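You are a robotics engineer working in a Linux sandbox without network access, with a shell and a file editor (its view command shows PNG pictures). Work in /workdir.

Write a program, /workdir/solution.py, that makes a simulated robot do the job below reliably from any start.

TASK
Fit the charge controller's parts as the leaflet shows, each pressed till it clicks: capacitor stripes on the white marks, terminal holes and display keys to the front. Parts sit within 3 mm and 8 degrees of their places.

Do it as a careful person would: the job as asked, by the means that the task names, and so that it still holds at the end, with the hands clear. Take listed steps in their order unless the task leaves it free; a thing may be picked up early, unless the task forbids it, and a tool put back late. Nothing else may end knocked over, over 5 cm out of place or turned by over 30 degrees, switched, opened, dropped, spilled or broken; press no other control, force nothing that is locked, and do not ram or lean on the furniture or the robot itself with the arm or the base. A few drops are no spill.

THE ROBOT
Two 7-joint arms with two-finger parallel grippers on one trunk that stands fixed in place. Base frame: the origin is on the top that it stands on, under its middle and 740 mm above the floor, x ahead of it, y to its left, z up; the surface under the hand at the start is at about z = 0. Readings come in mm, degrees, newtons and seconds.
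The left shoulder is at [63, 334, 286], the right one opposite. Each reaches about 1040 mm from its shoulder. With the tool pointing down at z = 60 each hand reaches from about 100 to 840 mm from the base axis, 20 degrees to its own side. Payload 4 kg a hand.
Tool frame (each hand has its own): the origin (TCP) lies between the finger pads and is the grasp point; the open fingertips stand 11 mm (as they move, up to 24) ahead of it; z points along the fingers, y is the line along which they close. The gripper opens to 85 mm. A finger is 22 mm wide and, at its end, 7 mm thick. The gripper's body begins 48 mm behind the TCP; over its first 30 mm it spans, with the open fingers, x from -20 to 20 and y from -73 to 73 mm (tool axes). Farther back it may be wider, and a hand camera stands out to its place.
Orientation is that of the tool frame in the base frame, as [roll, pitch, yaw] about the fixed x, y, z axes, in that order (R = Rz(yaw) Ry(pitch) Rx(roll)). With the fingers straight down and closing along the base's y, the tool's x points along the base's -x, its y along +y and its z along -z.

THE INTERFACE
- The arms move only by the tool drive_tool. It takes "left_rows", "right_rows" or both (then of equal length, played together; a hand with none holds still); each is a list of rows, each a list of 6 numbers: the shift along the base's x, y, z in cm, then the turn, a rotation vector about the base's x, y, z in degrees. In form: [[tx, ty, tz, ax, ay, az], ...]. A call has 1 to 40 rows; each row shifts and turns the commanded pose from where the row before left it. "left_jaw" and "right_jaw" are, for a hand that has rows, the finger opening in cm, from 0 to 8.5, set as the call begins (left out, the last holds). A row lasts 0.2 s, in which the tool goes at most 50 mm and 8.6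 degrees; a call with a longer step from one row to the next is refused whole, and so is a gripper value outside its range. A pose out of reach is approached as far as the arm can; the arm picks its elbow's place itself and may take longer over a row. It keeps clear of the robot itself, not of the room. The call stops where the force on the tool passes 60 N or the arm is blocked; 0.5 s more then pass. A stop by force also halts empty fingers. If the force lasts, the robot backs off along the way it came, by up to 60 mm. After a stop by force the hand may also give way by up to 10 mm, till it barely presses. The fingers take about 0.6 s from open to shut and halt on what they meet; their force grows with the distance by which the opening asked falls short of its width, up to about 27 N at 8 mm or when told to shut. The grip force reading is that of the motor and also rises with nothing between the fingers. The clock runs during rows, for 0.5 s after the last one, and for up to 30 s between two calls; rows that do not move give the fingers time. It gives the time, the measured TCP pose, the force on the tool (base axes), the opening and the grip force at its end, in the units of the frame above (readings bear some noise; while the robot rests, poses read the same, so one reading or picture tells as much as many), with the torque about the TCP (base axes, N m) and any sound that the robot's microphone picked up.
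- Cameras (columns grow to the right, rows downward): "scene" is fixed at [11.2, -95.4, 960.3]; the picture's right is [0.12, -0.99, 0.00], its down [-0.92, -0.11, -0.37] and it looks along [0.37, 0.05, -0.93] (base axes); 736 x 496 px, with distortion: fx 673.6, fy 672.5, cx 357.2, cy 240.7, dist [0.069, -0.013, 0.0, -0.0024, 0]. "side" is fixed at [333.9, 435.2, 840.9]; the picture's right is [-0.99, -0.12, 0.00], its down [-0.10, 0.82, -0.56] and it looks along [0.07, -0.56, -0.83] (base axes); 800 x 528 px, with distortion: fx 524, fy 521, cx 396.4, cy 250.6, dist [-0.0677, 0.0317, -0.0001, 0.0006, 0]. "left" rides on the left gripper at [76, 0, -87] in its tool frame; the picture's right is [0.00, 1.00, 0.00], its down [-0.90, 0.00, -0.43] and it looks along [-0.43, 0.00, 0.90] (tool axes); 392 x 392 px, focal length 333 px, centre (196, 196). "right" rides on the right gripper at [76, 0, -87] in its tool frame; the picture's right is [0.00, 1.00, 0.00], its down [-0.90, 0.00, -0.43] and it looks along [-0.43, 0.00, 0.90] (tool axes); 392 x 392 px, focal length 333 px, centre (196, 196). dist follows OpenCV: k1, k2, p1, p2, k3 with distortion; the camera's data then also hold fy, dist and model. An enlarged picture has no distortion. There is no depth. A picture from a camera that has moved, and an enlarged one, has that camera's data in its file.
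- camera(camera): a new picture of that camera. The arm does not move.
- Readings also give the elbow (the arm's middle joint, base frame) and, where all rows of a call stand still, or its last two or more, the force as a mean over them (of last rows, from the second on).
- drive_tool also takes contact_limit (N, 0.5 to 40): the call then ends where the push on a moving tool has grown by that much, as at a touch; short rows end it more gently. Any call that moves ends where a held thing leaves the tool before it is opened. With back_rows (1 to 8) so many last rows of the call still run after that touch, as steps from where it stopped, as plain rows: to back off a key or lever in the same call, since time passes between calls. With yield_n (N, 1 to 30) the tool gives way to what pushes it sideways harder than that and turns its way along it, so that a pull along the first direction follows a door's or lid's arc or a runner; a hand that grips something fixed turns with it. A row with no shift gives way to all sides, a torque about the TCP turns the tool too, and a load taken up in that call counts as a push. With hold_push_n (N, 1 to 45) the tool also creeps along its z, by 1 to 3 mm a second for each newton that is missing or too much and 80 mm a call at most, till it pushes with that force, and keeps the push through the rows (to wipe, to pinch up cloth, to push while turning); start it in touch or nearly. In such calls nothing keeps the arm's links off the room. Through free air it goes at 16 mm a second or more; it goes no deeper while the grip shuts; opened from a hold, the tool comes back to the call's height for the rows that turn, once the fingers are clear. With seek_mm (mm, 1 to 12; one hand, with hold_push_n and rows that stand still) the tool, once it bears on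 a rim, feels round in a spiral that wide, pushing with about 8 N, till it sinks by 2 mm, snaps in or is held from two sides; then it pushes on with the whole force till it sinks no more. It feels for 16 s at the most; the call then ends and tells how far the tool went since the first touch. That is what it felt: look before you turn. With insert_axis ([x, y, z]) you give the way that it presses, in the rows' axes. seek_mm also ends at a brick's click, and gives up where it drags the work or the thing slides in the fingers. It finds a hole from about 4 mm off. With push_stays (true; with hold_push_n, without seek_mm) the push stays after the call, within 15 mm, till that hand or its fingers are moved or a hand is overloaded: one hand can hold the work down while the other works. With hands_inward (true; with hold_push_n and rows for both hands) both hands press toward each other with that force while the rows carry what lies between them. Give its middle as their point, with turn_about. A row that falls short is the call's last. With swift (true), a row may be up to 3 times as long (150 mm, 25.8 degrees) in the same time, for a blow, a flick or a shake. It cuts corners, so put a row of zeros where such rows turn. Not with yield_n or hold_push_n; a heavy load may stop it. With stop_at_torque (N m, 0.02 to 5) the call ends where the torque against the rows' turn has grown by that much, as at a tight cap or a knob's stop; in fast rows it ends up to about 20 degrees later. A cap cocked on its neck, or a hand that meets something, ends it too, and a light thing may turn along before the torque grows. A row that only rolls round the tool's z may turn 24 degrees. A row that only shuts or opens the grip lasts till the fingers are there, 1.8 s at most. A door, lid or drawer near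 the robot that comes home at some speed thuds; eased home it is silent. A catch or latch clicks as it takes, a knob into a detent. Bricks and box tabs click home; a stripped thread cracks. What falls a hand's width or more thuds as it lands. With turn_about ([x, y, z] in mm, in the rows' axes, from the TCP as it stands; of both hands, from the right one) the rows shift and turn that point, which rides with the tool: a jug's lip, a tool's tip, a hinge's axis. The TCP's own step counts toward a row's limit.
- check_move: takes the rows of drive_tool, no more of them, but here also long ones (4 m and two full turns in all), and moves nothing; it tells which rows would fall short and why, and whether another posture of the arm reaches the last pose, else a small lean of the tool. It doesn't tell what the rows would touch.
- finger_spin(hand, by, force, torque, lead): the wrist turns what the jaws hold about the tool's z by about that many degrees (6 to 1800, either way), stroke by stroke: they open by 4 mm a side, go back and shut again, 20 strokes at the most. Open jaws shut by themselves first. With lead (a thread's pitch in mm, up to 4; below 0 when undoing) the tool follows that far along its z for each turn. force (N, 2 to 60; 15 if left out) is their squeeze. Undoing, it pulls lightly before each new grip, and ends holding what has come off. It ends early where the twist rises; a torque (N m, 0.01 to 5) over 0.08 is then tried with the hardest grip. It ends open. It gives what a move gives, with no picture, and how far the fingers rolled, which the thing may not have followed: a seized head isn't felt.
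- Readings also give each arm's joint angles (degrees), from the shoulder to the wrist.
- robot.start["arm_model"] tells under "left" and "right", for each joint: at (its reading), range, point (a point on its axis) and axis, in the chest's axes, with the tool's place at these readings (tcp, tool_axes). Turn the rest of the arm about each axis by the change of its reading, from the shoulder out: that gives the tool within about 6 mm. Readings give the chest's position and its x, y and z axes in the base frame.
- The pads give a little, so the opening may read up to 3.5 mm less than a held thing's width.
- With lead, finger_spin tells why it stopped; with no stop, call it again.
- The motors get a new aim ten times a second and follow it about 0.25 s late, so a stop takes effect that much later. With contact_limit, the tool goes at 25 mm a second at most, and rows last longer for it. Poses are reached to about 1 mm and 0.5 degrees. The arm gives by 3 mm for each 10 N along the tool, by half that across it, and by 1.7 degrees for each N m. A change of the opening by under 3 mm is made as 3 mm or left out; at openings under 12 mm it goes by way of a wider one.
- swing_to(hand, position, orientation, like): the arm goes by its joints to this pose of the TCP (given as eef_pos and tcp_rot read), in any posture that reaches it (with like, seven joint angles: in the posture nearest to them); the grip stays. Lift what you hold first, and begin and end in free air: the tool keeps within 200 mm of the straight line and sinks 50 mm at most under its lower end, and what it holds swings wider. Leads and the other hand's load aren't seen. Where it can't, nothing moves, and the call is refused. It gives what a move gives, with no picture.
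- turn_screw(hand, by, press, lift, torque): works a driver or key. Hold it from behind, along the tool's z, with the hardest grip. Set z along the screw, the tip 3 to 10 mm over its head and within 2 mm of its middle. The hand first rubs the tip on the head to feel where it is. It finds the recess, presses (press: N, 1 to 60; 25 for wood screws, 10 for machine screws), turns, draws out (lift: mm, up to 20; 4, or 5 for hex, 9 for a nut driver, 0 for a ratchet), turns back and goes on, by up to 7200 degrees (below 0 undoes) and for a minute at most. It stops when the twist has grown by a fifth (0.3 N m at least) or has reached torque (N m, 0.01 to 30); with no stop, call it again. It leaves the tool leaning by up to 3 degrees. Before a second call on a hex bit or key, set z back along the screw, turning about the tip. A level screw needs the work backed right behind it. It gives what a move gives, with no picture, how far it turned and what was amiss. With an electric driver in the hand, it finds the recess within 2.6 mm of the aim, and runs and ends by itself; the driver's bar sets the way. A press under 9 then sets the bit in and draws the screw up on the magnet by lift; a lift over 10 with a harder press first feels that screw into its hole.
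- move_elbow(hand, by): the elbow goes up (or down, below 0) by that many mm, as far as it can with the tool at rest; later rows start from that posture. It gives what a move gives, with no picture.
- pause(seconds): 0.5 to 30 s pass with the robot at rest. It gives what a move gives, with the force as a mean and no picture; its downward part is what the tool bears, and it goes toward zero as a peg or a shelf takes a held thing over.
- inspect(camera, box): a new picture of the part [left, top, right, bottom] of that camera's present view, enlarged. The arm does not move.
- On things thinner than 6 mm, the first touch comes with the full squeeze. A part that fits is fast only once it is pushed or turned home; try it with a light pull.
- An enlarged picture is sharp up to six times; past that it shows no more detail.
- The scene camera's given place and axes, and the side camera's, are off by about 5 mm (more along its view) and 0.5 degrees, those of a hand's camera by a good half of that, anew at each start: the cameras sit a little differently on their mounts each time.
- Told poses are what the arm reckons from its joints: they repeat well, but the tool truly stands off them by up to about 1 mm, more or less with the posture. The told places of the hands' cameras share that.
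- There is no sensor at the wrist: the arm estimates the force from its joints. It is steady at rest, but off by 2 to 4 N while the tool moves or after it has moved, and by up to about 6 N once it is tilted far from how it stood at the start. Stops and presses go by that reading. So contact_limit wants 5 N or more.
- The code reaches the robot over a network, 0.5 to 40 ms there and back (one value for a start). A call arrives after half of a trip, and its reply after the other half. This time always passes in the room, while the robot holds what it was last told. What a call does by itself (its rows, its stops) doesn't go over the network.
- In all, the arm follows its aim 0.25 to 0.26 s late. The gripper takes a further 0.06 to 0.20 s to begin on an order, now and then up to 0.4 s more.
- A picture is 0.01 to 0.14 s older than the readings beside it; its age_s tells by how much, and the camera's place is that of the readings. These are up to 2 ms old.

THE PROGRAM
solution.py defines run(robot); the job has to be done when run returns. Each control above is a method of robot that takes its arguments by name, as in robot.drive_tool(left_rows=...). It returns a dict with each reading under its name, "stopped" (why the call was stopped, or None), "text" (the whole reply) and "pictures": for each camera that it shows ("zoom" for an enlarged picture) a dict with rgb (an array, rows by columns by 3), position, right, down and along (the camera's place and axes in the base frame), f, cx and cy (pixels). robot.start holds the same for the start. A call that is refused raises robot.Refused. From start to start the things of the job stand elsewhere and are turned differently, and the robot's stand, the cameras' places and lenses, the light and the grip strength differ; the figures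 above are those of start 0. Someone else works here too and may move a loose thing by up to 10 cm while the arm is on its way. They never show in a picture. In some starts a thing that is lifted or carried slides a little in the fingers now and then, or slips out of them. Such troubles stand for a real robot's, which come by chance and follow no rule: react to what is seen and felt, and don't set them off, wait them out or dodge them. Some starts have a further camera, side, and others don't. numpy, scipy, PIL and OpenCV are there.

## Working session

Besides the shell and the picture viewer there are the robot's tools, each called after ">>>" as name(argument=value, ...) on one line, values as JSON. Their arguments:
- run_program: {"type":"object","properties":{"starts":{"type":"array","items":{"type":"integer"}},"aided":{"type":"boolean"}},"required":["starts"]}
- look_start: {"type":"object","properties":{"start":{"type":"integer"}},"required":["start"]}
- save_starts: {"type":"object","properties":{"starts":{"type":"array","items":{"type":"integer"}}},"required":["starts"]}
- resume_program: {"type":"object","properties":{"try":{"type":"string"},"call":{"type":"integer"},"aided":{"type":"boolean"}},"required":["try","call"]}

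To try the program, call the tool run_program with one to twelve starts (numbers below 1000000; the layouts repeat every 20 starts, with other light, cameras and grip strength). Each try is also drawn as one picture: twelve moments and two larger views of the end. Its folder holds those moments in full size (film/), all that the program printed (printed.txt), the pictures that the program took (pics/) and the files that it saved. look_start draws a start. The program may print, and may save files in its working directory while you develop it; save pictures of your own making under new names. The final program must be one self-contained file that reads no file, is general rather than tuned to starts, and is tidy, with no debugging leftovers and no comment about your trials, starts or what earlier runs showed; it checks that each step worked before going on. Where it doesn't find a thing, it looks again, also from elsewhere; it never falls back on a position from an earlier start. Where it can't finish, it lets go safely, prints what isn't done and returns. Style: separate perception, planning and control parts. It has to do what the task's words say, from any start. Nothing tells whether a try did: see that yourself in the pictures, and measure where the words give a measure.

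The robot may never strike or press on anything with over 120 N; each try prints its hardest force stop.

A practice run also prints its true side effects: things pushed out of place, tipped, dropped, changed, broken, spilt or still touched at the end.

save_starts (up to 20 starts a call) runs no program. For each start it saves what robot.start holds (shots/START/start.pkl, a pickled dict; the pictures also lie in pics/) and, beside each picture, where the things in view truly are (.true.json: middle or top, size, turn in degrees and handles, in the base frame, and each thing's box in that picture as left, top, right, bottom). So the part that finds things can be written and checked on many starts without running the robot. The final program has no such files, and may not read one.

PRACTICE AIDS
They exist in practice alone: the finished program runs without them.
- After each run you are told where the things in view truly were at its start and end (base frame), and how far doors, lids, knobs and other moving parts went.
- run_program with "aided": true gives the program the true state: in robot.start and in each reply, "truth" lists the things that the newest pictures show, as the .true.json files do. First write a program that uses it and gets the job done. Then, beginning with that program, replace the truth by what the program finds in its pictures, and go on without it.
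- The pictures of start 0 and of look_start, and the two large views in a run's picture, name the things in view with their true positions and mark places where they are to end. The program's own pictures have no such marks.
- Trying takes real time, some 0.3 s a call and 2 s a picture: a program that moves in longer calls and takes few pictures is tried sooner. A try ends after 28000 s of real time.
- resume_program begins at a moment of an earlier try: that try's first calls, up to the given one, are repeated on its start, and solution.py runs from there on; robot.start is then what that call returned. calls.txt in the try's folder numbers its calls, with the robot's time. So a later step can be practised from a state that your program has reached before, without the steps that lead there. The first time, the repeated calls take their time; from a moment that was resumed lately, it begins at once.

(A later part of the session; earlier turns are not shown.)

```bash
cd /workdir && ls && cmp solution.py keep_028.py && wc -l src/*.py solution.py
```

```text
V.pkl
a1.py
a2.py
a3.py
a3.txt
a4.py
a5.py
an1.py
ba.py
ba2.py
build.py
c1.py
cals.pkl
d1.py
dbg.py
dev.py
ds.py
e1.py
e2.py
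e3.py
e4.py
e5.py
e6.py
e7.py
e8.py
ed.py
ends.py
exlib.py
exp1.py
exp2.py
exp3.py
exp4.py
exp5.py
final.py
inj.py
inj2.py
inj3.py
k1.py
k2.py
keep_013.py
keep_026.py
keep_028.py
lf.py
log.txt
loose.pkl
m1.py
mock.py
o1.py
pics
pose_020_start69.pkl
pose_020_start73.pkl
poses016.pkl
r1.py
r2.py
r3.py
r4.py
r5.py
r6.py
r7.py
r8.py
refrows.pkl
runs
sheet.py
shots
show.py
sm.py
solution.py
src
src_017
src_019
src_020
src_022
src_024
src_025
start0
stripes.pkl
t1.py
t10.py
t11.py
t12.py
t13.py
t14.py
t15.py
t16.py
t17.py
t18.py
t19.py
t2.py
t20.py
t21.py
t22.py
t23.py
t3.py
t4.py
t5.py
t6.py
t7.py
t8.py
t9.py
t_ref.py
tr.py
tr2.py
u1.py
u10.py
u11.py
u2.py
u3.py
u4.py
u5.py
u6.py
u7.py
u8.py
u9.py
unused.py
w1.py
w2.py
w3.py
w4.py
w5.py
w6.py
w7.py
w8.py
x1.py
x2.py
x3.py
x4.out
x4.py
x4b.out
x5.py
x6.py
x7.py
x8.py
x9.py
y1.py
y10.py
y11.py
y12.py
y13.py
y14.py
y2.py
y3.py
y4.py
y5.py
y6.py
y7.py
y8.py
y9.sh
z1.py
z10.py
z11.py
z12.py
z2.py
z3.py
z4.py
z5.py
z6.py
z7.py
z8.py
z9.py
    17 src/00_head.py
   265 src/10_geometry.py
   213 src/20_models.py
    58 src/30_perception.py
   140 src/31_edges.py
    64 src/32_search.py
    23 src/33_calib.py
    45 src/33_ground.py
   181 src/33_loose.py
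   169 src/34_bench.py
    92 src/40_plan.py
   127 src/41_kin.py
   389 src/42_grasp.py
   192 src/50_arm.py
   339 src/60_job.py
  2292 solution.py
  4606 total
```

```bash
cd /workdir && cat src/60_job.py
```

```text
class Job:
    """The steps of the work, each checked before the next."""

    STEPS = 45

    def __init__(self, robot):
        self.robot, self.bench = robot, Bench()
        self.arms = {side: Arm(robot, side) for side in REST}
        self.reach = {side: arm.kinematics for side, arm in self.arms.items()}

    def use(self, side, *places):
        """The arm of that side, once the other is out of its way to these places."""
        arm = self.arms[side]
        other, = (each for each in self.arms.values() if each is not arm)
        clear = [RAISED] if any(is_foreign(arm.kinematics, place) for place in places) else [REST, RAISED]
        if all(length(offset(other.pose, poses[other.side])[:3]) > 10 for poses in clear):
            other.travel(clear[0][other.side])
        return arm

    def around(self, arm, *but):
        """What an arm's camera may have in view, leaving out some things."""
        load = [(arm.load.kind.shape, arm.pose @ arm.held)] if arm.load and arm.load not in but else []
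        return self.bench.things(*but) + [arm.fingers()] + load

    # Looking

    def survey(self):
        """Finds the board and the trays, and how the hands' cameras sit."""
        bench, board = self.bench, self.bench.board
        view = View(self.robot.start["pictures"]["scene"])
        bench.ground.record(view)
        for fixture in (board, *bench.trays):
            middle, headings = REGIONS[fixture.name]
            _, fixture.pose = locate(view, bench.contents(fixture), middle, 200, headings)
        self.sight(self.use(board.side), board, REGIONS[board.name][1])
        for tray in bench.trays:
            arm = self.use(tray.side)
            self.align(arm)
            self.sight(arm, tray, REGIONS[tray.name][1])

    def align(self, arm):
        """Finds how an arm's camera sits, and with it the board's exact pose."""
        board = self.bench.board
        for _ in range(3):
            middle = board.pose[:3, 3]
            views = [arm.peer(looking_at(middle, *look), middle, 125) for look in CALIBRATION_LOOKS]
            for view in views:
                self.bench.ground.record(view)
            correction, seen, support = calibrate(views, board.pose)
            note("cal", arm.side, offset(np.eye(4), correction), seen[:3, 3], heading(seen), support)
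            if support > 0.5:
                arm.adjust(correction, BOARD_HEIGHT - seen[2, 3])
                board.pose = shift(z=arm.datum) @ seen
                return
            self.sight(arm, board)
        raise Setback("the board is not to be seen clearly")

    def sight(self, arm, fixture, headings=None):
        """Looks for a fixture where it was last seen, and failing that from other places."""
        region = REGIONS[fixture.name][0]
        headings = heading(fixture.pose) + span(37.5, 7.5) if headings is None else headings
        middles = [np.r_[fixture.pose[:2, 3], region[2]], *(np.add(region, step) for step in SEARCH_STEPS)]
        for middle in middles:
            for _ in range(2):
                view = arm.peer(overview(middle, arm.kinematics))
                self.bench.ground.record(view)
                fit = find_fixture(view, self.bench.contents(fixture), middle, 130, headings)
                note("fixture", fixture.name, offset(fixture.pose, fit.pose), fit.support)
                centred = length((fit.pose[:3, 3] - middle)[:2]) < 35
                if centred and fit.support > 0.33:
                    fixture.pose = fit.pose
                    return
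                if centred or fit.support < 0.25:
                    break
                middle = np.r_[fit.pose[:2, 3], region[2]]
        raise Setback(f"the {fixture.name} is not to be seen")

    def sight_close(self, arm, fixture):
        """Refines a fixture's pose from just over it. Tells whether it is still there."""
        fit = find_again(arm.look(), fixture, self.around(arm, fixture))
        note("close", fixture.name, offset(fixture.pose, fit.pose), fit.support)
        if fit.support > 0.45:
            fixture.pose = fit.pose
        return fit.support > 0.45

    def sight_load(self, arm):
        """Finds where the part now sits between the fingers."""
        kind = arm.load.kind
        note("CUR", arm.held)
        view = arm.look(kind.middle(arm.pose @ arm.held), 30)
        fit = find_held(view, kind, arm.held, self.around(arm, arm.load))
        note("hand", offset(view.tool @ arm.held, fit.pose), fit.support)
        if fit.support < 0.3:
            raise Setback("it has turned in the fingers")
        arm.held = inverse(view.tool) @ fit.pose

    def examine(self, part, album, point, least):
        """Looks at a point from several sides. Tells whether the part lies there, and if so notes its pose."""
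        arm, bench, relief = self.use(side_of(point)), self.bench, Relief(self.bench)
        views = arm.tour(viewpoints(point, relief, arm.kinematics, 4), point, 48)
        if len(views) > 1:
            credit, pose = find_loose(views, album, point, bench.things(), bench.sites_for(part))
            if credit > least:
                part.settle(relief.rested(part.kind.shape, pose))
        return part.pose is not None

    def scan(self, album, last, near, far):
        """The places where a part may lie, from pictures round its last known place and then of all the bench."""
        tried = []
        for middle, angles, count in hunting_order(last, near, far):
            arm = self.use(side_of(middle))
            for view in arm.tour([overview(middle, arm.kinematics, angles)]):
                self.bench.ground.record(view)
                points, relief = sightings(view, album, self.bench, arm.fingers(), last), Relief(self.bench)
                for point in [point for point in points if relief.heights(point) < TALL][:count]:
                    note("sighting", point)
                    if all(length((point - other)[:2]) > 10 for other in tried):
                        tried.append(point)
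                        yield point

    def hunt(self, part):
        """Seeks a part, beginning with the site at which it was lost. The board and the trays may have moved too."""
        bench, album = self.bench, Album(part.kind)
        sites = [site for site in bench.sites_for(part) if length((site.pose[:3, 3] - part.last)[:2]) < 10]
        for fixture in sorted((bench.board, *bench.trays), key=lambda each: each.side == side_of(part.last)):
            self.sight(self.use(fixture.side), fixture)
        for least, near, far in HUNTS:
            points = chain((part.kind.middle(site.pose) for site in sites[:1]), self.scan(album, part.last, near, far))
            if any(self.examine(part, album, point, least) for point in points):
                return
        raise Lost("it is nowhere to be seen")

    def review(self):
        """Looks at each fitted part again. One that isn't seen home in its seat is to be sought."""
        board = self.bench.board
        arm = self.use(board.side)
        arm.peer(looking_at(board.pose[:3, 3], *REVIEW_LOOK))
        if not self.sight_close(arm, board):
            self.sight(arm, board)
            arm.peer(looking_at(board.pose[:3, 3], *REVIEW_LOOK))
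        for part in self.bench.parts:
            middle = part.kind.middle(part.pose)
            fit = find_proud(arm.look(middle, 35), part.kind, part.pose, self.around(arm, part))
            note("review", part.kind.name, offset(part.pose, fit.pose), fit.support)
            if fit.support < 0.35 or length(offset(part.pose, fit.pose)[:3]) > 2.5:
                part.lose(middle)

    # Handling

    def pick(self, arm, part, plan):
        """Takes a part up, and notes how it sits between the fingers. To lay it down again, any hold will do."""
        kind, grasp, expected, rise = part.kind, plan.grasp, part.pose, 0.2 if part.site else 0.6
        tool = expected @ grasp.tool
        arm.travel(before(tool), tool)
        arm.move(before(tool), jaw=plan.opening)
        part.lose(kind.middle(expected))
        views = [arm.look(kind.middle(expected), 35)]
        fit = find_near(views, kind, expected, self.around(arm), 6)
        note("above", offset(expected, fit.pose), fit.support)
        if fit.support < 0.3 or length(offset(expected, fit.pose)[:3]) > 5:
            raise Setback("it is not in its place")
        tool = fit.pose @ grasp.tool
        part.misses += (grasp.held,)
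        if not (arm.move(shift(z=35) @ tool, contact_limit=15) and arm.move(tool, step=5, contact_limit=8)):
            raise Setback("the fingers met something")
        views.append(arm.look(kind.middle(fit.pose), 28))
        near = find_near(views[1:], kind, fit.pose, self.around(arm), 1.6)
        pose = find_near(views, kind, fit.pose, self.around(arm), 0, rise).pose
        note("at", offset(fit.pose, pose), near.support)
        if near.support < 0.35 * fit.support:
            raise Setback("it is not between the fingers")
        arm.set_jaw(0)
        anyhow = plan.site is None and arm.opening > 0.8 and Relief(self.bench).admits(tool, 0, plan.opening)
        if abs(arm.opening - grasp.width) > grasp.slack and not anyhow:
            arm.set_jaw(plan.opening)
            raise Setback("the fingers did not get hold of it")
        arm.load, arm.held, arm.width = part, squeezed(kind, inverse(views[-1].tool) @ pose), arm.opening
        part.clicked = False
        arm.move(shift(z=kind.lead + 4) @ arm.aim, step=4, rest=0)
        part.misses = ()

    def feel(self, arm, site, tool):
        """Lowers the held part onto a site and stirs it there. Tells whether it has gone in."""
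        kind = arm.load.kind
        arm.move(shift(z=kind.lead + 2.5) @ tool, step=5)
        arm.move(shift(z=-3) @ tool, step=2, rest=0, contact_limit=6)
        note("touch", offset(site.pose, arm.pose @ arm.held))
        loop = [beside(tool, *step) for step in STIR]
        for force, targets in ((10, ()), (11, loop), (16, loop)):
            if arm.clicked or arm.height_over(site) < kind.entered:
                return True
            if force < 15 or kind.stiff or arm.height_over(site) < kind.lead - 1:
                arm.push(force, *targets)
                note("rim", force, arm.height_over(site))
        return arm.clicked or arm.height_over(site) < kind.entered

    def enter(self, arm, site):
        """Brings the held part to a seat or a slot, and tries there in several ways. Tells whether it has gone in."""
        self.use(arm.side, site.pose[:3, 3]).travel(*[site.pose @ inverse(arm.held)] * 2)
        arm.clicked = False
        feelers = Planner(self.bench, arm.load, self.reach).feelers(site, arm.held, arm.width)
        for attempt, (roll, step) in enumerate(feelers):
            over = shift(z=arm.load.kind.lead + 10) @ site.pose @ turn(z=roll) @ inverse(arm.held)
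            if attempt:
                arm.move(raised(arm.aim, over[2, 3]), step=5, rest=0)
            arm.move(over)
            if self.sight_close(arm, site.fixture):
                self.sight_load(arm)
                note("feeler", roll, step)
                if self.feel(arm, site, beside(site.pose @ turn(z=roll) @ inverse(arm.held), *step)):
                    return True
            else:
                self.sight(arm, site.fixture)
                arm.travel(*[site.pose @ inverse(arm.held)] * 2)
        return False

    def insert(self, arm, sites):
        """Sets the held part in the first site that takes it. In its seat it is pressed till it clicks."""
        part = arm.load
        part.site = next((site for site in sites if self.enter(arm, site)), None)
        if part.site is None:
            raise Setback("it does not go in")
        for force in (15, 19, 23, 26) if part.seated else (8,):
            if not arm.clicked and arm.height_over(part.site) > -1.5:
                arm.push(force)
                note("push", force, arm.height_over(part.site), arm.clicked)
        part.clicked = arm.clicked and part.seated
        arm.release()

    def lay(self, arm, goal):
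        """Lays the held part down on the table, and opens wide in case it has lodged between the knuckles.

        It may roll or tip, so it is to be sought there.
        """
        part, tool = arm.load, goal @ inverse(arm.held)
        arm.travel(tool, tool)
        if arm.move(shift(z=15) @ tool, contact_limit=15):
            arm.move(shift(z=-4) @ tool, step=2, rest=0, contact_limit=5)
        note("laid", (arm.pose @ arm.held)[2, 3] - goal[2, 3])
        part.lose(part.kind.middle(goal))
        arm.release()
        if Relief(self.bench).admits(arm.pose, arm.opening, 85):
            arm.set_jaw(85)

    def press(self, part):
        """Presses on the top of a part that stands in its seat, till it clicks."""
        kind, seat = part.kind, part.site
        plan = Planner(self.bench, part, self.reach).press()
        if plan is None:
            raise Setback("there is no room to press on it")
        arm, tool = self.use(plan[0]), plan[1]
        arm.travel(before(tool), tool)
        arm.move(before(tool), jaw=0)
        fit = find_proud(arm.look(kind.middle(seat.pose), 35), kind, seat.pose, self.around(arm, part))
        note("seated", offset(seat.pose, fit.pose), fit.support)
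        if fit.support < 0.4:
            part.lose(kind.middle(seat.pose))
            raise Setback("it does not stand in its seat")
        arm.clicked = False
        arm.move(shift(z=kind.lead + 4) @ tool)
        arm.move(shift(z=-3) @ tool, step=2, rest=0, contact_limit=6)
        for force in (15, 22, 29, 36):
            if not arm.clicked:
                arm.push(force)
                note("push", force, arm.pose[2, 3] - tool[2, 3], arm.clicked)
        part.clicked = arm.clicked
        arm.move(shift(z=25) @ arm.aim, step=10)

    def empty_hands(self):
        for arm in self.arms.values():
            if arm.load:
                planner = Planner(self.bench, arm.load, self.reach)
                self.lay(arm, planner.riddance(arm.side, arm.pose, arm.held, arm.width))

    # The order of the work

    def advance(self, part):
        """Takes the next step towards fitting a part."""
        self.empty_hands()
        if part.pose is None:
            return self.hunt(part)
        if part.seated:
            return self.press(part)
        planner = Planner(self.bench, part, self.reach)
        plan = planner.next_move()
        if plan is None:
            part.misses = ()
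            part.lose(part.kind.middle(part.pose))
            raise Setback("there is no way to take it up")
        arm = self.use(plan.side, part.pose[:3, 3], plan.goal[:3, 3])
        note("plan", plan.site and plan.site.fixture.name, arm.side, 180 - lean(part.pose @ plan.grasp.tool), 180 - lean(plan.goal @ inverse(plan.grasp.held)), plan.grasp.width, plan.opening, plan.goal[:3, 3])
        self.pick(arm, part, plan)
        if plan.site:
            self.insert(arm, planner.sites(plan))
        else:
            self.lay(arm, plan.goal)

    def fit(self, part):
        note("=====", part.kind.name)
        for _ in range(self.STEPS):
            try:
                self.advance(part)
            except Setback as setback:
                note("TROUBLE", setback)
                print(f"{part.kind.name}: {setback}")
            if part.fitted:
                return
        raise Lost("it could not be fitted")

    def work(self):
        self.survey()
        for _ in range(3):
            for part in self.bench.parts:
                if not part.fitted:
                    self.fit(part)
            self.review()
            if all(part.fitted for part in self.bench.parts):
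                return

    def withdraw(self):
        """Lets go of anything held and takes both hands clear."""
        with suppress(Setback):
            self.empty_hands()
        for arm in sorted(self.arms.values(), key=lambda each: each.pose[2, 3]):
            with suppress(Setback):
                arm.travel(REST[arm.side])


def run(robot):
    job = Job(robot)
    try:
        job.work()
    except (Setback, Lost) as trouble:
        print(f"Stopped: {trouble}.")
    job.withdraw()
    left = [part.kind.name for part in job.bench.parts if not part.fitted]
    print(f"Not fitted: {', '.join(left)}." if left else "All parts are fitted.")
```

```bash
cd /workdir && cat src/42_grasp.py
```

```text
class Relief:
    """How high the things on the bench stand, with a margin round each. One part may be left out."""

    def __init__(self, bench, but=None):
        cells = np.zeros(MAP_SIZE[::-1], np.float32)
        hulls = [carry(pose, hull) for shape, pose in bench.things(but) for hull in shape.hulls]
        for hull in sorted(hulls, key=lambda points: points[:, 2].max()):
            outline = cv2.convexHull(np.round((hull[:, :2] - MAP_CORNER) * 16).astype(np.int32))
            cv2.fillConvexPoly(cells, outline, max(float(hull[:, 2].max()), 0.0), shift=4)
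        strange = cv2.resize(bench.ground.heights(bench.things()), tuple(MAP_SIZE), interpolation=cv2.INTER_NEAREST)
        self.cells = np.maximum(cv2.dilate(cells, disc(1)), strange)

    def heights(self, points):
        x, y = np.clip(np.round(points[..., :2] - MAP_CORNER).astype(int), 0, MAP_SIZE - 1).T
        return self.cells[y, x].T

    def clearance(self, points):
        return float((points[:, 2] - self.heights(points)).min())

    def rested(self, shape, pose):
        """A fitted pose, lifted out of the surface under it if it has sunk in a little."""
        depth = -self.clearance(carry(pose, shape.corners))
        return shift(z=depth if 0 < depth < 2 else 0.0) @ pose

    def admits(self, tool, width, opening):
        """Whether the hand touches nothing at that pose, while its fingers go between these two openings."""
        return self.clearance(carry(tool, hand_points(round(width), round(opening)))) > 0.3

    def clearings(self, middle):
        """Places on open table round a point; those that are near and have most room about them are first."""
        room = cv2.distanceTransform((self.cells <= 0).astype(np.uint8), cv2.DIST_L2, 5)
        places = lattice((-150, 150), (-300, 330), (0, 0), 34)[::2] + middle * (1, 1, 0)
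        x, y = np.clip(np.round(places[:, :2] - MAP_CORNER).astype(int), 0, MAP_SIZE - 1).T
        order = np.argsort(0.05 * length(places - middle) - np.minimum(room[y, x], 75))
        return places[order[room[y, x][order] > 33]]


@lru_cache(maxsize=None)
def hand_points(width, opening):
    """Points that fill the hand, in the tool's frame, while its fingers go between these two openings."""
    tip, inner, outer = fingertip(width), width / 2, opening / 2
    link = np.linspace((0, outer + 36, tip - 48), (0, 68, -52), 6)
    knuckle = link[:, None] + lattice((-14, 14), (-10, 0), (0, 0), 8)[::2]
    finger = np.concatenate([lattice((-11, 11), (inner, outer + 7), (tip - 37, tip), 3),
                             lattice((-8, 8), (outer + 7, outer + 14), (tip - 37, tip - 9), 4),
                             lattice((-20, 20), (inner, outer + 36), (-60, tip - 40), 8), *knuckle])
    radial = np.array([turn(z=angle)[:3, 0] for angle in range(0, 360, 15)])
    wrist = 55 * radial[:, None] + np.outer(np.arange(-85, -350, -12), UP)
    body = lattice((-20, 20), (-70, 70), (-90, -52), 12), lattice((-40, 40), (-40, 40), (-90, -78), 16)
    camera = lattice((40, 105), (-24, 24), (-125, -75), 10)
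    return np.concatenate([finger, finger * (1, -1, 1), *wrist, *body, camera])


def viewpoints(point, relief, arm, count):
    """Poses from which an arm's camera sees a point: from above first, then aslant from different sides."""
    options = []
    for angle, pitch in product(range(0, 360, 45), (25, 10, -10, 55)):
        tool = looking_at(point, 180, angle, pitch)
        sight = (tool @ CAMERA_MOUNT)[:3, 2]
        tool = shift(*sight * min((TRAVEL_HEIGHT - tool[2, 3]) / sight[2], 0.0)) @ tool
        strain, angles = arm.posture(tool)
        if strain < 30 and relief.admits(tool, 85, 85):
            options.append((tool, sight, strain, angles))
    chosen = []

    def merit(option):
        _, sight, strain, angles = option
        if not chosen:
            return -2 * length(sight + UP) - 0.03 * strain
        apart = min(length(sight - other[1]) for other in chosen)
        return apart - 0.01 * strain - 0.0005 * np.abs(angles - chosen[-1][3]).max()

    while options and len(chosen) < count:
        chosen.append(options.pop(int(np.argmax([merit(option) for option in options]))))
    return [option[0] for option in chosen]


@dataclass
class Grasp:
    """A way to hold a part.

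    tool: its pose in the part's frame as the fingers close. held: the part's
    pose in the tool's frame once they have. width: of the part between the
    pads. extent: of all of it along that line. true: the squeeze hardly turns
    it. firm: it also bears a press. slack: how far the width may turn out otherwise.
    """
    tool: np.ndarray
    held: np.ndarray
    width: float
    extent: float
    true: bool = False
    firm: bool = False
    cost: float = 0.0
    slack: float = 3.0


def closing_lines(kind, pose):
    """The directions in a part's frame, level enough as it lies, along which fingers can grip it; with their costs."""
    if not kind.round:
        lines = [(np.eye(3)[0], 0.0)] if kind is DISPLAY else [(np.eye(3)[0], 6.0), (np.eye(3)[1], 0.0)]
    elif abs(pose[2, 2]) > 0.98:
        lines = [(turn(z=angle)[:3, 1], abs(angle) / 45) for angle in range(-75, 91, 15)]
    else:
        lines = [(unit(np.cross(pose[2, :3], UP)), 0.0)]
    return [(line, cost) for line, cost in lines + [(UP, 30.0)] if abs(pose[2, :3] @ line) < 0.72]


def flanks(kind, held):
    """What the pads meet of a part at that pose in the tool's frame.

    Gives the places (x, z) on a 1 mm grid, and for each pad how far the part
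    stands out there and whether it is flat to the pad.
    """
    corners = carry(held, kind.shape.corners)
    x, z = np.meshgrid(*(np.arange(corners[:, axis].min() + 0.4, corners[:, axis].max(), 1.0) for axis in (0, 2)))
    places, scene, sides = np.c_[x.ravel(), z.ravel()], Scene([(kind.shape, held)]), []
    for side in (1, -1):
        eyes = np.insert(places, 1, 100 * side, axis=1)
        distance, _, normals = scene.cast(eyes, np.tile((0.0, -side, 0.0), (len(eyes), 1)))
        sides.append((100 - distance, normals[:, 1] * side > 0.96))
    hit = np.isfinite(sides[0][0])
    return places[hit], np.array([out[hit] for out, _ in sides]), np.array([flat[hit] for _, flat in sides])


def grasps(kind, pose):
    """The ways to take a part as it lies, the best first. What stands round it is not considered."""
    middle, upright = kind.middle(pose), lean(pose) < 4
    lowest = pose[2, 3] + kind.tips if upright else carry(pose, kind.shape.corners)[:, 2].min() + 1.2
    levels = lowest - middle[2] + np.array([0, 1, 2, 4, 7, 10, 14])
    alongs, heights = np.reshape(np.meshgrid(span(18, 1.5), levels), (2, -1))
    found = []
    for (line, price), sense in product(closing_lines(kind, pose), (1, -1)):
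        way = pose[:3, :3] @ line * sense
        frame = tool_pose(middle, np.degrees(np.arctan2(way[0], -way[1])))
        lying = inverse(frame) @ pose
        level = squeezed(kind, lying)
        places, outs, flats = flanks(kind, level)
        extent = 2 * np.abs(carry(lying, kind.shape.corners)[:, 1]).max()
        for pitch in PITCHES:
            axes = turn(y=pitch)[:3, :3][::2, ::2]
            ends = np.c_[alongs, -heights - 11 * abs(axes[0, 1])]
            across, ahead = np.moveaxis((places - ends[:, None]) @ axes, -1, 0)
            under = (np.abs(across) < 11.5) & (ahead < 0.5)
            outermost = np.where(under[:, None], outs, -99.0).max(axis=2)
            touch = flats & (outs > outermost[..., None] - 0.6) & ((np.abs(across) < 10.5) & (ahead < -0.5))[:, None]
            areas, deep = touch.sum(axis=2), (touch & (ahead < -2.3)[:, None]).any(axis=2)
            for index in np.flatnonzero((deep & (areas >= 8)).all(axis=1) & (np.abs(np.diff(outermost)[:, 0]) < 1.5)):
                area, width = areas[index].min(), outermost[index].sum()
                centres = touch[index] @ places / areas[index, :, None]
                if length(centres[0] - centres[1]) < 3:
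                    tool = shift(ends[index, 0], 0, ends[index, 1]) @ turn(y=pitch) @ shift(z=-fingertip(width))
                    margin = np.abs(across[index] @ touch[index, 0] / areas[index, 0])
                    flaws = np.array([pitch / 12, centres[0, 0] / 2, margin / 4, alongs[index] / 10, way[2] * 10])
                    cost = price + 150 / area + heights[index] - heights[0] + flaws @ flaws
                    true = abs(way[2]) < 0.15
                    found.append(Grasp(inverse(lying) @ tool, inverse(tool) @ level, width, extent,
                                       true, true and area >= 20 and abs(centres[0, 0]) < 5, cost))
    return sorted(found, key=lambda grasp: grasp.cost)


def pinches(kind, pose):
    """Rough ways to take a part across any of its sides, only to bring it into the open. The best are first."""
    points, centre = carry(pose, np.r_[kind.shape.corners, kind.shape.edges[:, 0]]), carry(pose, kind.shape.centre)
    found = []
    for angle, pitch, along, rise in product(range(0, 360, 15), (0, -15, 15, 30, 45), span(12, 4), (1.2, 3.5, 7, 11)):
        height = points[:, 2].min() + rise + 11 * abs(np.sin(np.radians(pitch)))
        tips = tool_pose((*centre[:2], height), angle) @ shift(x=along) @ turn(y=pitch)
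        local = carry(inverse(tips), points)
        under = local[(np.abs(local[:, 0]) < 11) & (local[:, 2] < -2.5)]
        if len(under) > 10 and np.ptp(under[:, 1]) > 4:
            ends = under[[under[:, 1].argmin(), under[:, 1].argmax()]]
            width = ends[1, 1] - ends[0, 1]
            tool = inverse(pose) @ tips @ shift(0, ends[:, 1].mean(), -fingertip(width))
            extent = 2 * np.abs(carry(inverse(tool), kind.shape.corners)[:, 1]).max()
            cost = width / 2 + rise + (pitch / 15) ** 2 + (along / 4) ** 2
            found.append(Grasp(tool, inverse(tool), width, extent, cost=cost, slack=max(0.5 * width, 3.0)))
    return sorted(found, key=lambda grasp: grasp.cost)


def grounded(kind, pose):
    """The pose in which a part, turned like that, stands on the table at the origin."""
    level = shift(*-kind.middle(pose)) @ pose
    return shift(z=-carry(level, kind.shape.corners)[:, 2].min()) @ level


def toppled(kind, pose):
    """How a part comes to rest when it is let go like that."""
    for step in np.geomspace(3, 0.1, 150):
        corners = (kind.shape.corners - kind.shape.centre) @ pose[:3, :3].T
        pose = turn(*unit(np.cross(corners[corners[:, 2].argmin()], UP)) * step) @ pose
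    return grounded(kind, pose)


def attitudes(kind, pose):
    """The ways to let a part go, as it lies or tipped, each with how it comes to rest. The gentlest are first."""
    lines = [unit(pose[:3, :3] @ line * (1, 1, 0)) for line, _ in closing_lines(kind, pose)[::3 if kind.round else 1]]
    tipped = [turn(*line * angle) @ pose for line in lines for angle in (90, -90, 75, -75, 60, -60)]
    pairs = [(grounded(kind, each), toppled(kind, each)) for each in (toppled(kind, pose), pose, *tipped)]
    return sorted(pairs, key=lambda pair: round(carry(pair[0] - pair[1], kind.shape.centre)[2]))


@dataclass
class Plan:
    """An arm, its grasp, how far it opens for it, and where it brings the part: into a site or onto the table."""
    side: str
    grasp: Grasp
    opening: float
    goal: np.ndarray
    cost: float
    site: Site = None


def is_foreign(arm, place):
    """Whether a place lies well on the other arm's side."""
    return (place[1] + 60) * np.sign(arm.shoulder[1]) < -110


def before(tool):
    """The pose from which the hand looks at what it is going to take."""
    return raised(tool @ shift(z=-75), TRAVEL_HEIGHT)


def is_steep(tool):
    """Whether the fingers point down enough, and close nearly level, for work on the bench."""
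    pitch = np.degrees(np.arctan2(tool[2, 0], -tool[2, 2]))
    return abs(tool[2, 1]) < 0.2 and PITCHES[0] - 3 < pitch < PITCHES[-1] + 3


def spares_table(tool, width):
    """Whether the hand can work at that pose over bare table."""
    return is_steep(tool) and carry(tool, hand_points(round(width), round(width + 5)))[:, 2].min() > 0.3


def assorted(ways, serves):
    """Of the grasps that serve, the first for each direction of the hand."""
    chosen = {}
    for way in ways:
        direction = tuple(np.round(way.tool[:3, :3], 1).flat)
        if direction not in chosen and serves(way):
            chosen[direction] = way
    return list(chosen.values())


class Planner:
    """Finds the moves for one part, among the other things as they stand."""

    EASY, HARD = 12.0, 60.0
    GAPS = 12.0, 5.0, 2.5

    def __init__(self, bench, part, arms):
        self.bench, self.part, self.kind, self.arms = bench, part, part.kind, arms
        self.relief, self.strains, self.limit = Relief(bench, part), {}, self.HARD

    def strain(self, side, tool):
        """How hard it is for an arm to come to that pose from above; remembered for poses that are alike."""
        key = side, *np.round(tool[:3, :3], 1).flat, *np.round(tool[:3, 3] / 25)
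        if key not in self.strains:
            arm = self.arms[side]
            strain = arm.posture(before(tool), raised(tool, TRAVEL_HEIGHT), tool)[0]
            self.strains[key] = strain + 25 * is_foreign(arm, tool[:3, 3])
        return self.strains[key] if self.strains[key] < self.limit else np.inf

    def takers(self, pose, grasp, gap=GAPS[-1]):
        """The arms that can take the part at a pose with that grasp, opening so much wider than it is."""
        tool = pose @ grasp.tool
        room = self.relief.admits(tool, grasp.width, grasp.extent + gap)
        return {side for side in self.arms if room and self.strain(side, tool) < np.inf}

    def deliveries(self, grasp, goals):
        """The arms and goals to which a grasp can bring the part, with their costs."""
        for goal in goals:
            tool = goal @ inverse(grasp.held)
            if is_steep(tool) and self.relief.admits(tool, grasp.width, grasp.width + 5):
                for side in self.arms:
                    cost = self.strain(side, tool) + ((180 - lean(tool)) / 20) ** 2
                    if cost < self.limit:
                        yield side, goal, cost

    def move(self, pose, ways, goals):
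        """The easiest plan that takes the part at a pose in one of these ways to one of the goals, or None."""
        best = None
        for grasp in ways:
            if best and grasp.cost > best.cost - 2:
                break
            tool = pose @ grasp.tool
            gap = next((gap for gap in self.GAPS if self.relief.admits(tool, grasp.width, grasp.extent + gap)), None)
            for side, goal, cost in self.deliveries(grasp, goals if gap else ()):
                cost += grasp.cost + 12 / gap + self.strain(side, tool)
                if cost < (best.cost if best else np.inf):
                    best = Plan(side, grasp, grasp.extent + gap, goal, cost)
        return best

    @cached_property
    def spots(self):
        """For each place on open table, the poses there in all headings. Places where the part has lain come last."""
        places = sorted(self.relief.clearings(self.bench.board.pose[:3, 3]),
                        key=lambda place: sum(length((place - other)[:2]) < 25 for other in self.part.trail))
        return [[shift(*place) @ turn(z=angle) for angle in range(0, 360, 15)] for place in places]

    def lay_down(self, ways, release, suits=None):
        """A plan that lets the part go in that attitude, at the best place that has a suitable spot; or None."""
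        pose = self.part.pose
        ways = assorted(ways, lambda way: spares_table(release @ inverse(way.held), way.width) and
                        self.takers(pose, way))
        plans = (self.move(pose, ways, [spot @ release for spot in spots if not suits or suits(spot)])
                 for spots in self.spots if ways)
        return next(filter(None, plans), None)

    def leads_on(self, rest, homes):
        """A test of spots: whether the part, resting there even a little askew, can be taken to one of `homes`."""
        onward = assorted(grasps(self.kind, rest), lambda way: way.true and any(self.deliveries(way, homes)))
        onward = [(way, {side for side, _, _ in self.deliveries(way, homes)}) for way in onward]
        return lambda spot: any(all(sides & self.takers(spot @ turn(z=error) @ rest, way, 5) for error in (0, -7, 7))
                                for way, sides in onward)

    def prepare(self, ways, homes):
        """A plan that lays the part down so that the next move can take it to one of `homes`, or None."""
        plans = (self.lay_down(ways, release, self.leads_on(rest, homes))
                 for release, rest in attitudes(self.kind, self.part.pose) if lean(rest) < 105)
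        return next(filter(None, plans), None)

    def turn_over(self, ways):
        """A plan that lays the part down elsewhere, as nearly upright as it will lie, or None."""
        pairs = sorted(attitudes(self.kind, self.part.pose), key=lambda pair: lean(pair[1]) // 40)
        return next(filter(None, (self.lay_down(ways, release) for release, _ in pairs)), None)

    def free(self):
        """A plan that gets the part out of a tight place as it lies, or None."""
        pose = self.part.pose
        return self.lay_down(self.untried(pinches(self.kind, pose)), grounded(self.kind, pose))

    def untried(self, ways):
        """The grasps that are not like one that has failed."""
        return [way for way in ways
                if all(length(offset(way.held, miss) / (2, 2, 2, 12, 12, 12)) > 1 for miss in self.part.misses)]

    def next_move(self):
        """The next move on the part's way to its seat, or None.

        A part that fits both ways round goes in as the leaflet shows it, if
        it can. One that lies badly goes by way of a slot, or is first laid
        down elsewhere. Two easy moves are better than a hard one.
        """
        part = self.part
        seats, slots = part.seat.turns(self.kind.period), self.bench.vacancies(self.kind)
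        ways = self.untried(grasps(self.kind, part.pose))
        firm, true = [way for way in ways if way.firm], [way for way in ways if way.true]
        routes = (firm, seats[:1]), (firm, seats[1:]), (true, [] if part.site else slots), (true, seats)
        for self.limit in (self.HARD,) if part.site else (self.EASY, self.HARD):
            for choice, sites in routes:
                plan = sites and self.move(part.pose, choice, [site.pose for site in sites])
                if plan:
                    return replace(plan, site=min(sites, key=lambda site: length(offset(site.pose, plan.goal))))
            plan = self.prepare(ways, [site.pose for site in seats + slots])
            if plan:
                return plan
        return self.turn_over(ways) or self.free()

    def feelers(self, site, held, width):
        """How to try the part, held like that, at a site: turned as far as there is room, and then shifted."""
        rolls = [roll for roll in sorted(span(self.kind.roll, 10), key=abs)
                 if abs(roll) < 11 or self.relief.admits(site.pose @ turn(z=roll) @ inverse(held), width, width + 5)]
        return [(roll, (0, 0)) for roll in rolls] + [(0, step) for step in FEELERS]

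    def sites(self, plan):
        """A plan's site; and in case the buzzer has rolled, its slot, which has room to turn it till it goes in."""
        slots = self.part.slot.turns(180) if self.kind is BUZZER and plan.site.fixture is self.bench.board else []
        strains = [self.arms[plan.side].posture(slot.pose @ inverse(plan.grasp.held))[0] for slot in slots]
        return [plan.site, slots[np.argmin(strains)]] if slots else [plan.site]

    def riddance(self, side, tool, held, width):
        """A pose in which an arm can lay down the part that it holds so: on open table, or else where it is."""
        grasp, pose = Grasp(inverse(held), held, width, width), tool @ held
        for (release, _), spots in product(attitudes(self.kind, pose), self.spots[:12]):
            options = [option for option in self.deliveries(grasp, spots @ release) if option[0] == side]
            _, goal, cost = min(options, key=lambda option: option[2], default=(side, None, np.inf))
            if cost < 2 * self.EASY:
                return goal
        return shift(z=-self.relief.clearance(carry(pose, self.kind.shape.corners))) @ pose

    def press(self):
        """The side and the tool's pose for pressing on the part's top with shut fingers, or None."""
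        top = carry(self.part.pose, (0, 0, self.kind.size[2] + fingertip(0)))
        tools = [tool_pose(top, heading(self.part.pose) + angle) for angle in range(0, 360, 45)]
        options = [(side, tool) for side in self.arms for tool in tools
                   if self.relief.admits(shift(z=-2) @ tool, 0, 0) and self.strain(side, tool) < np.inf]
        return min(options, key=lambda option: self.strain(*option), default=None)
```

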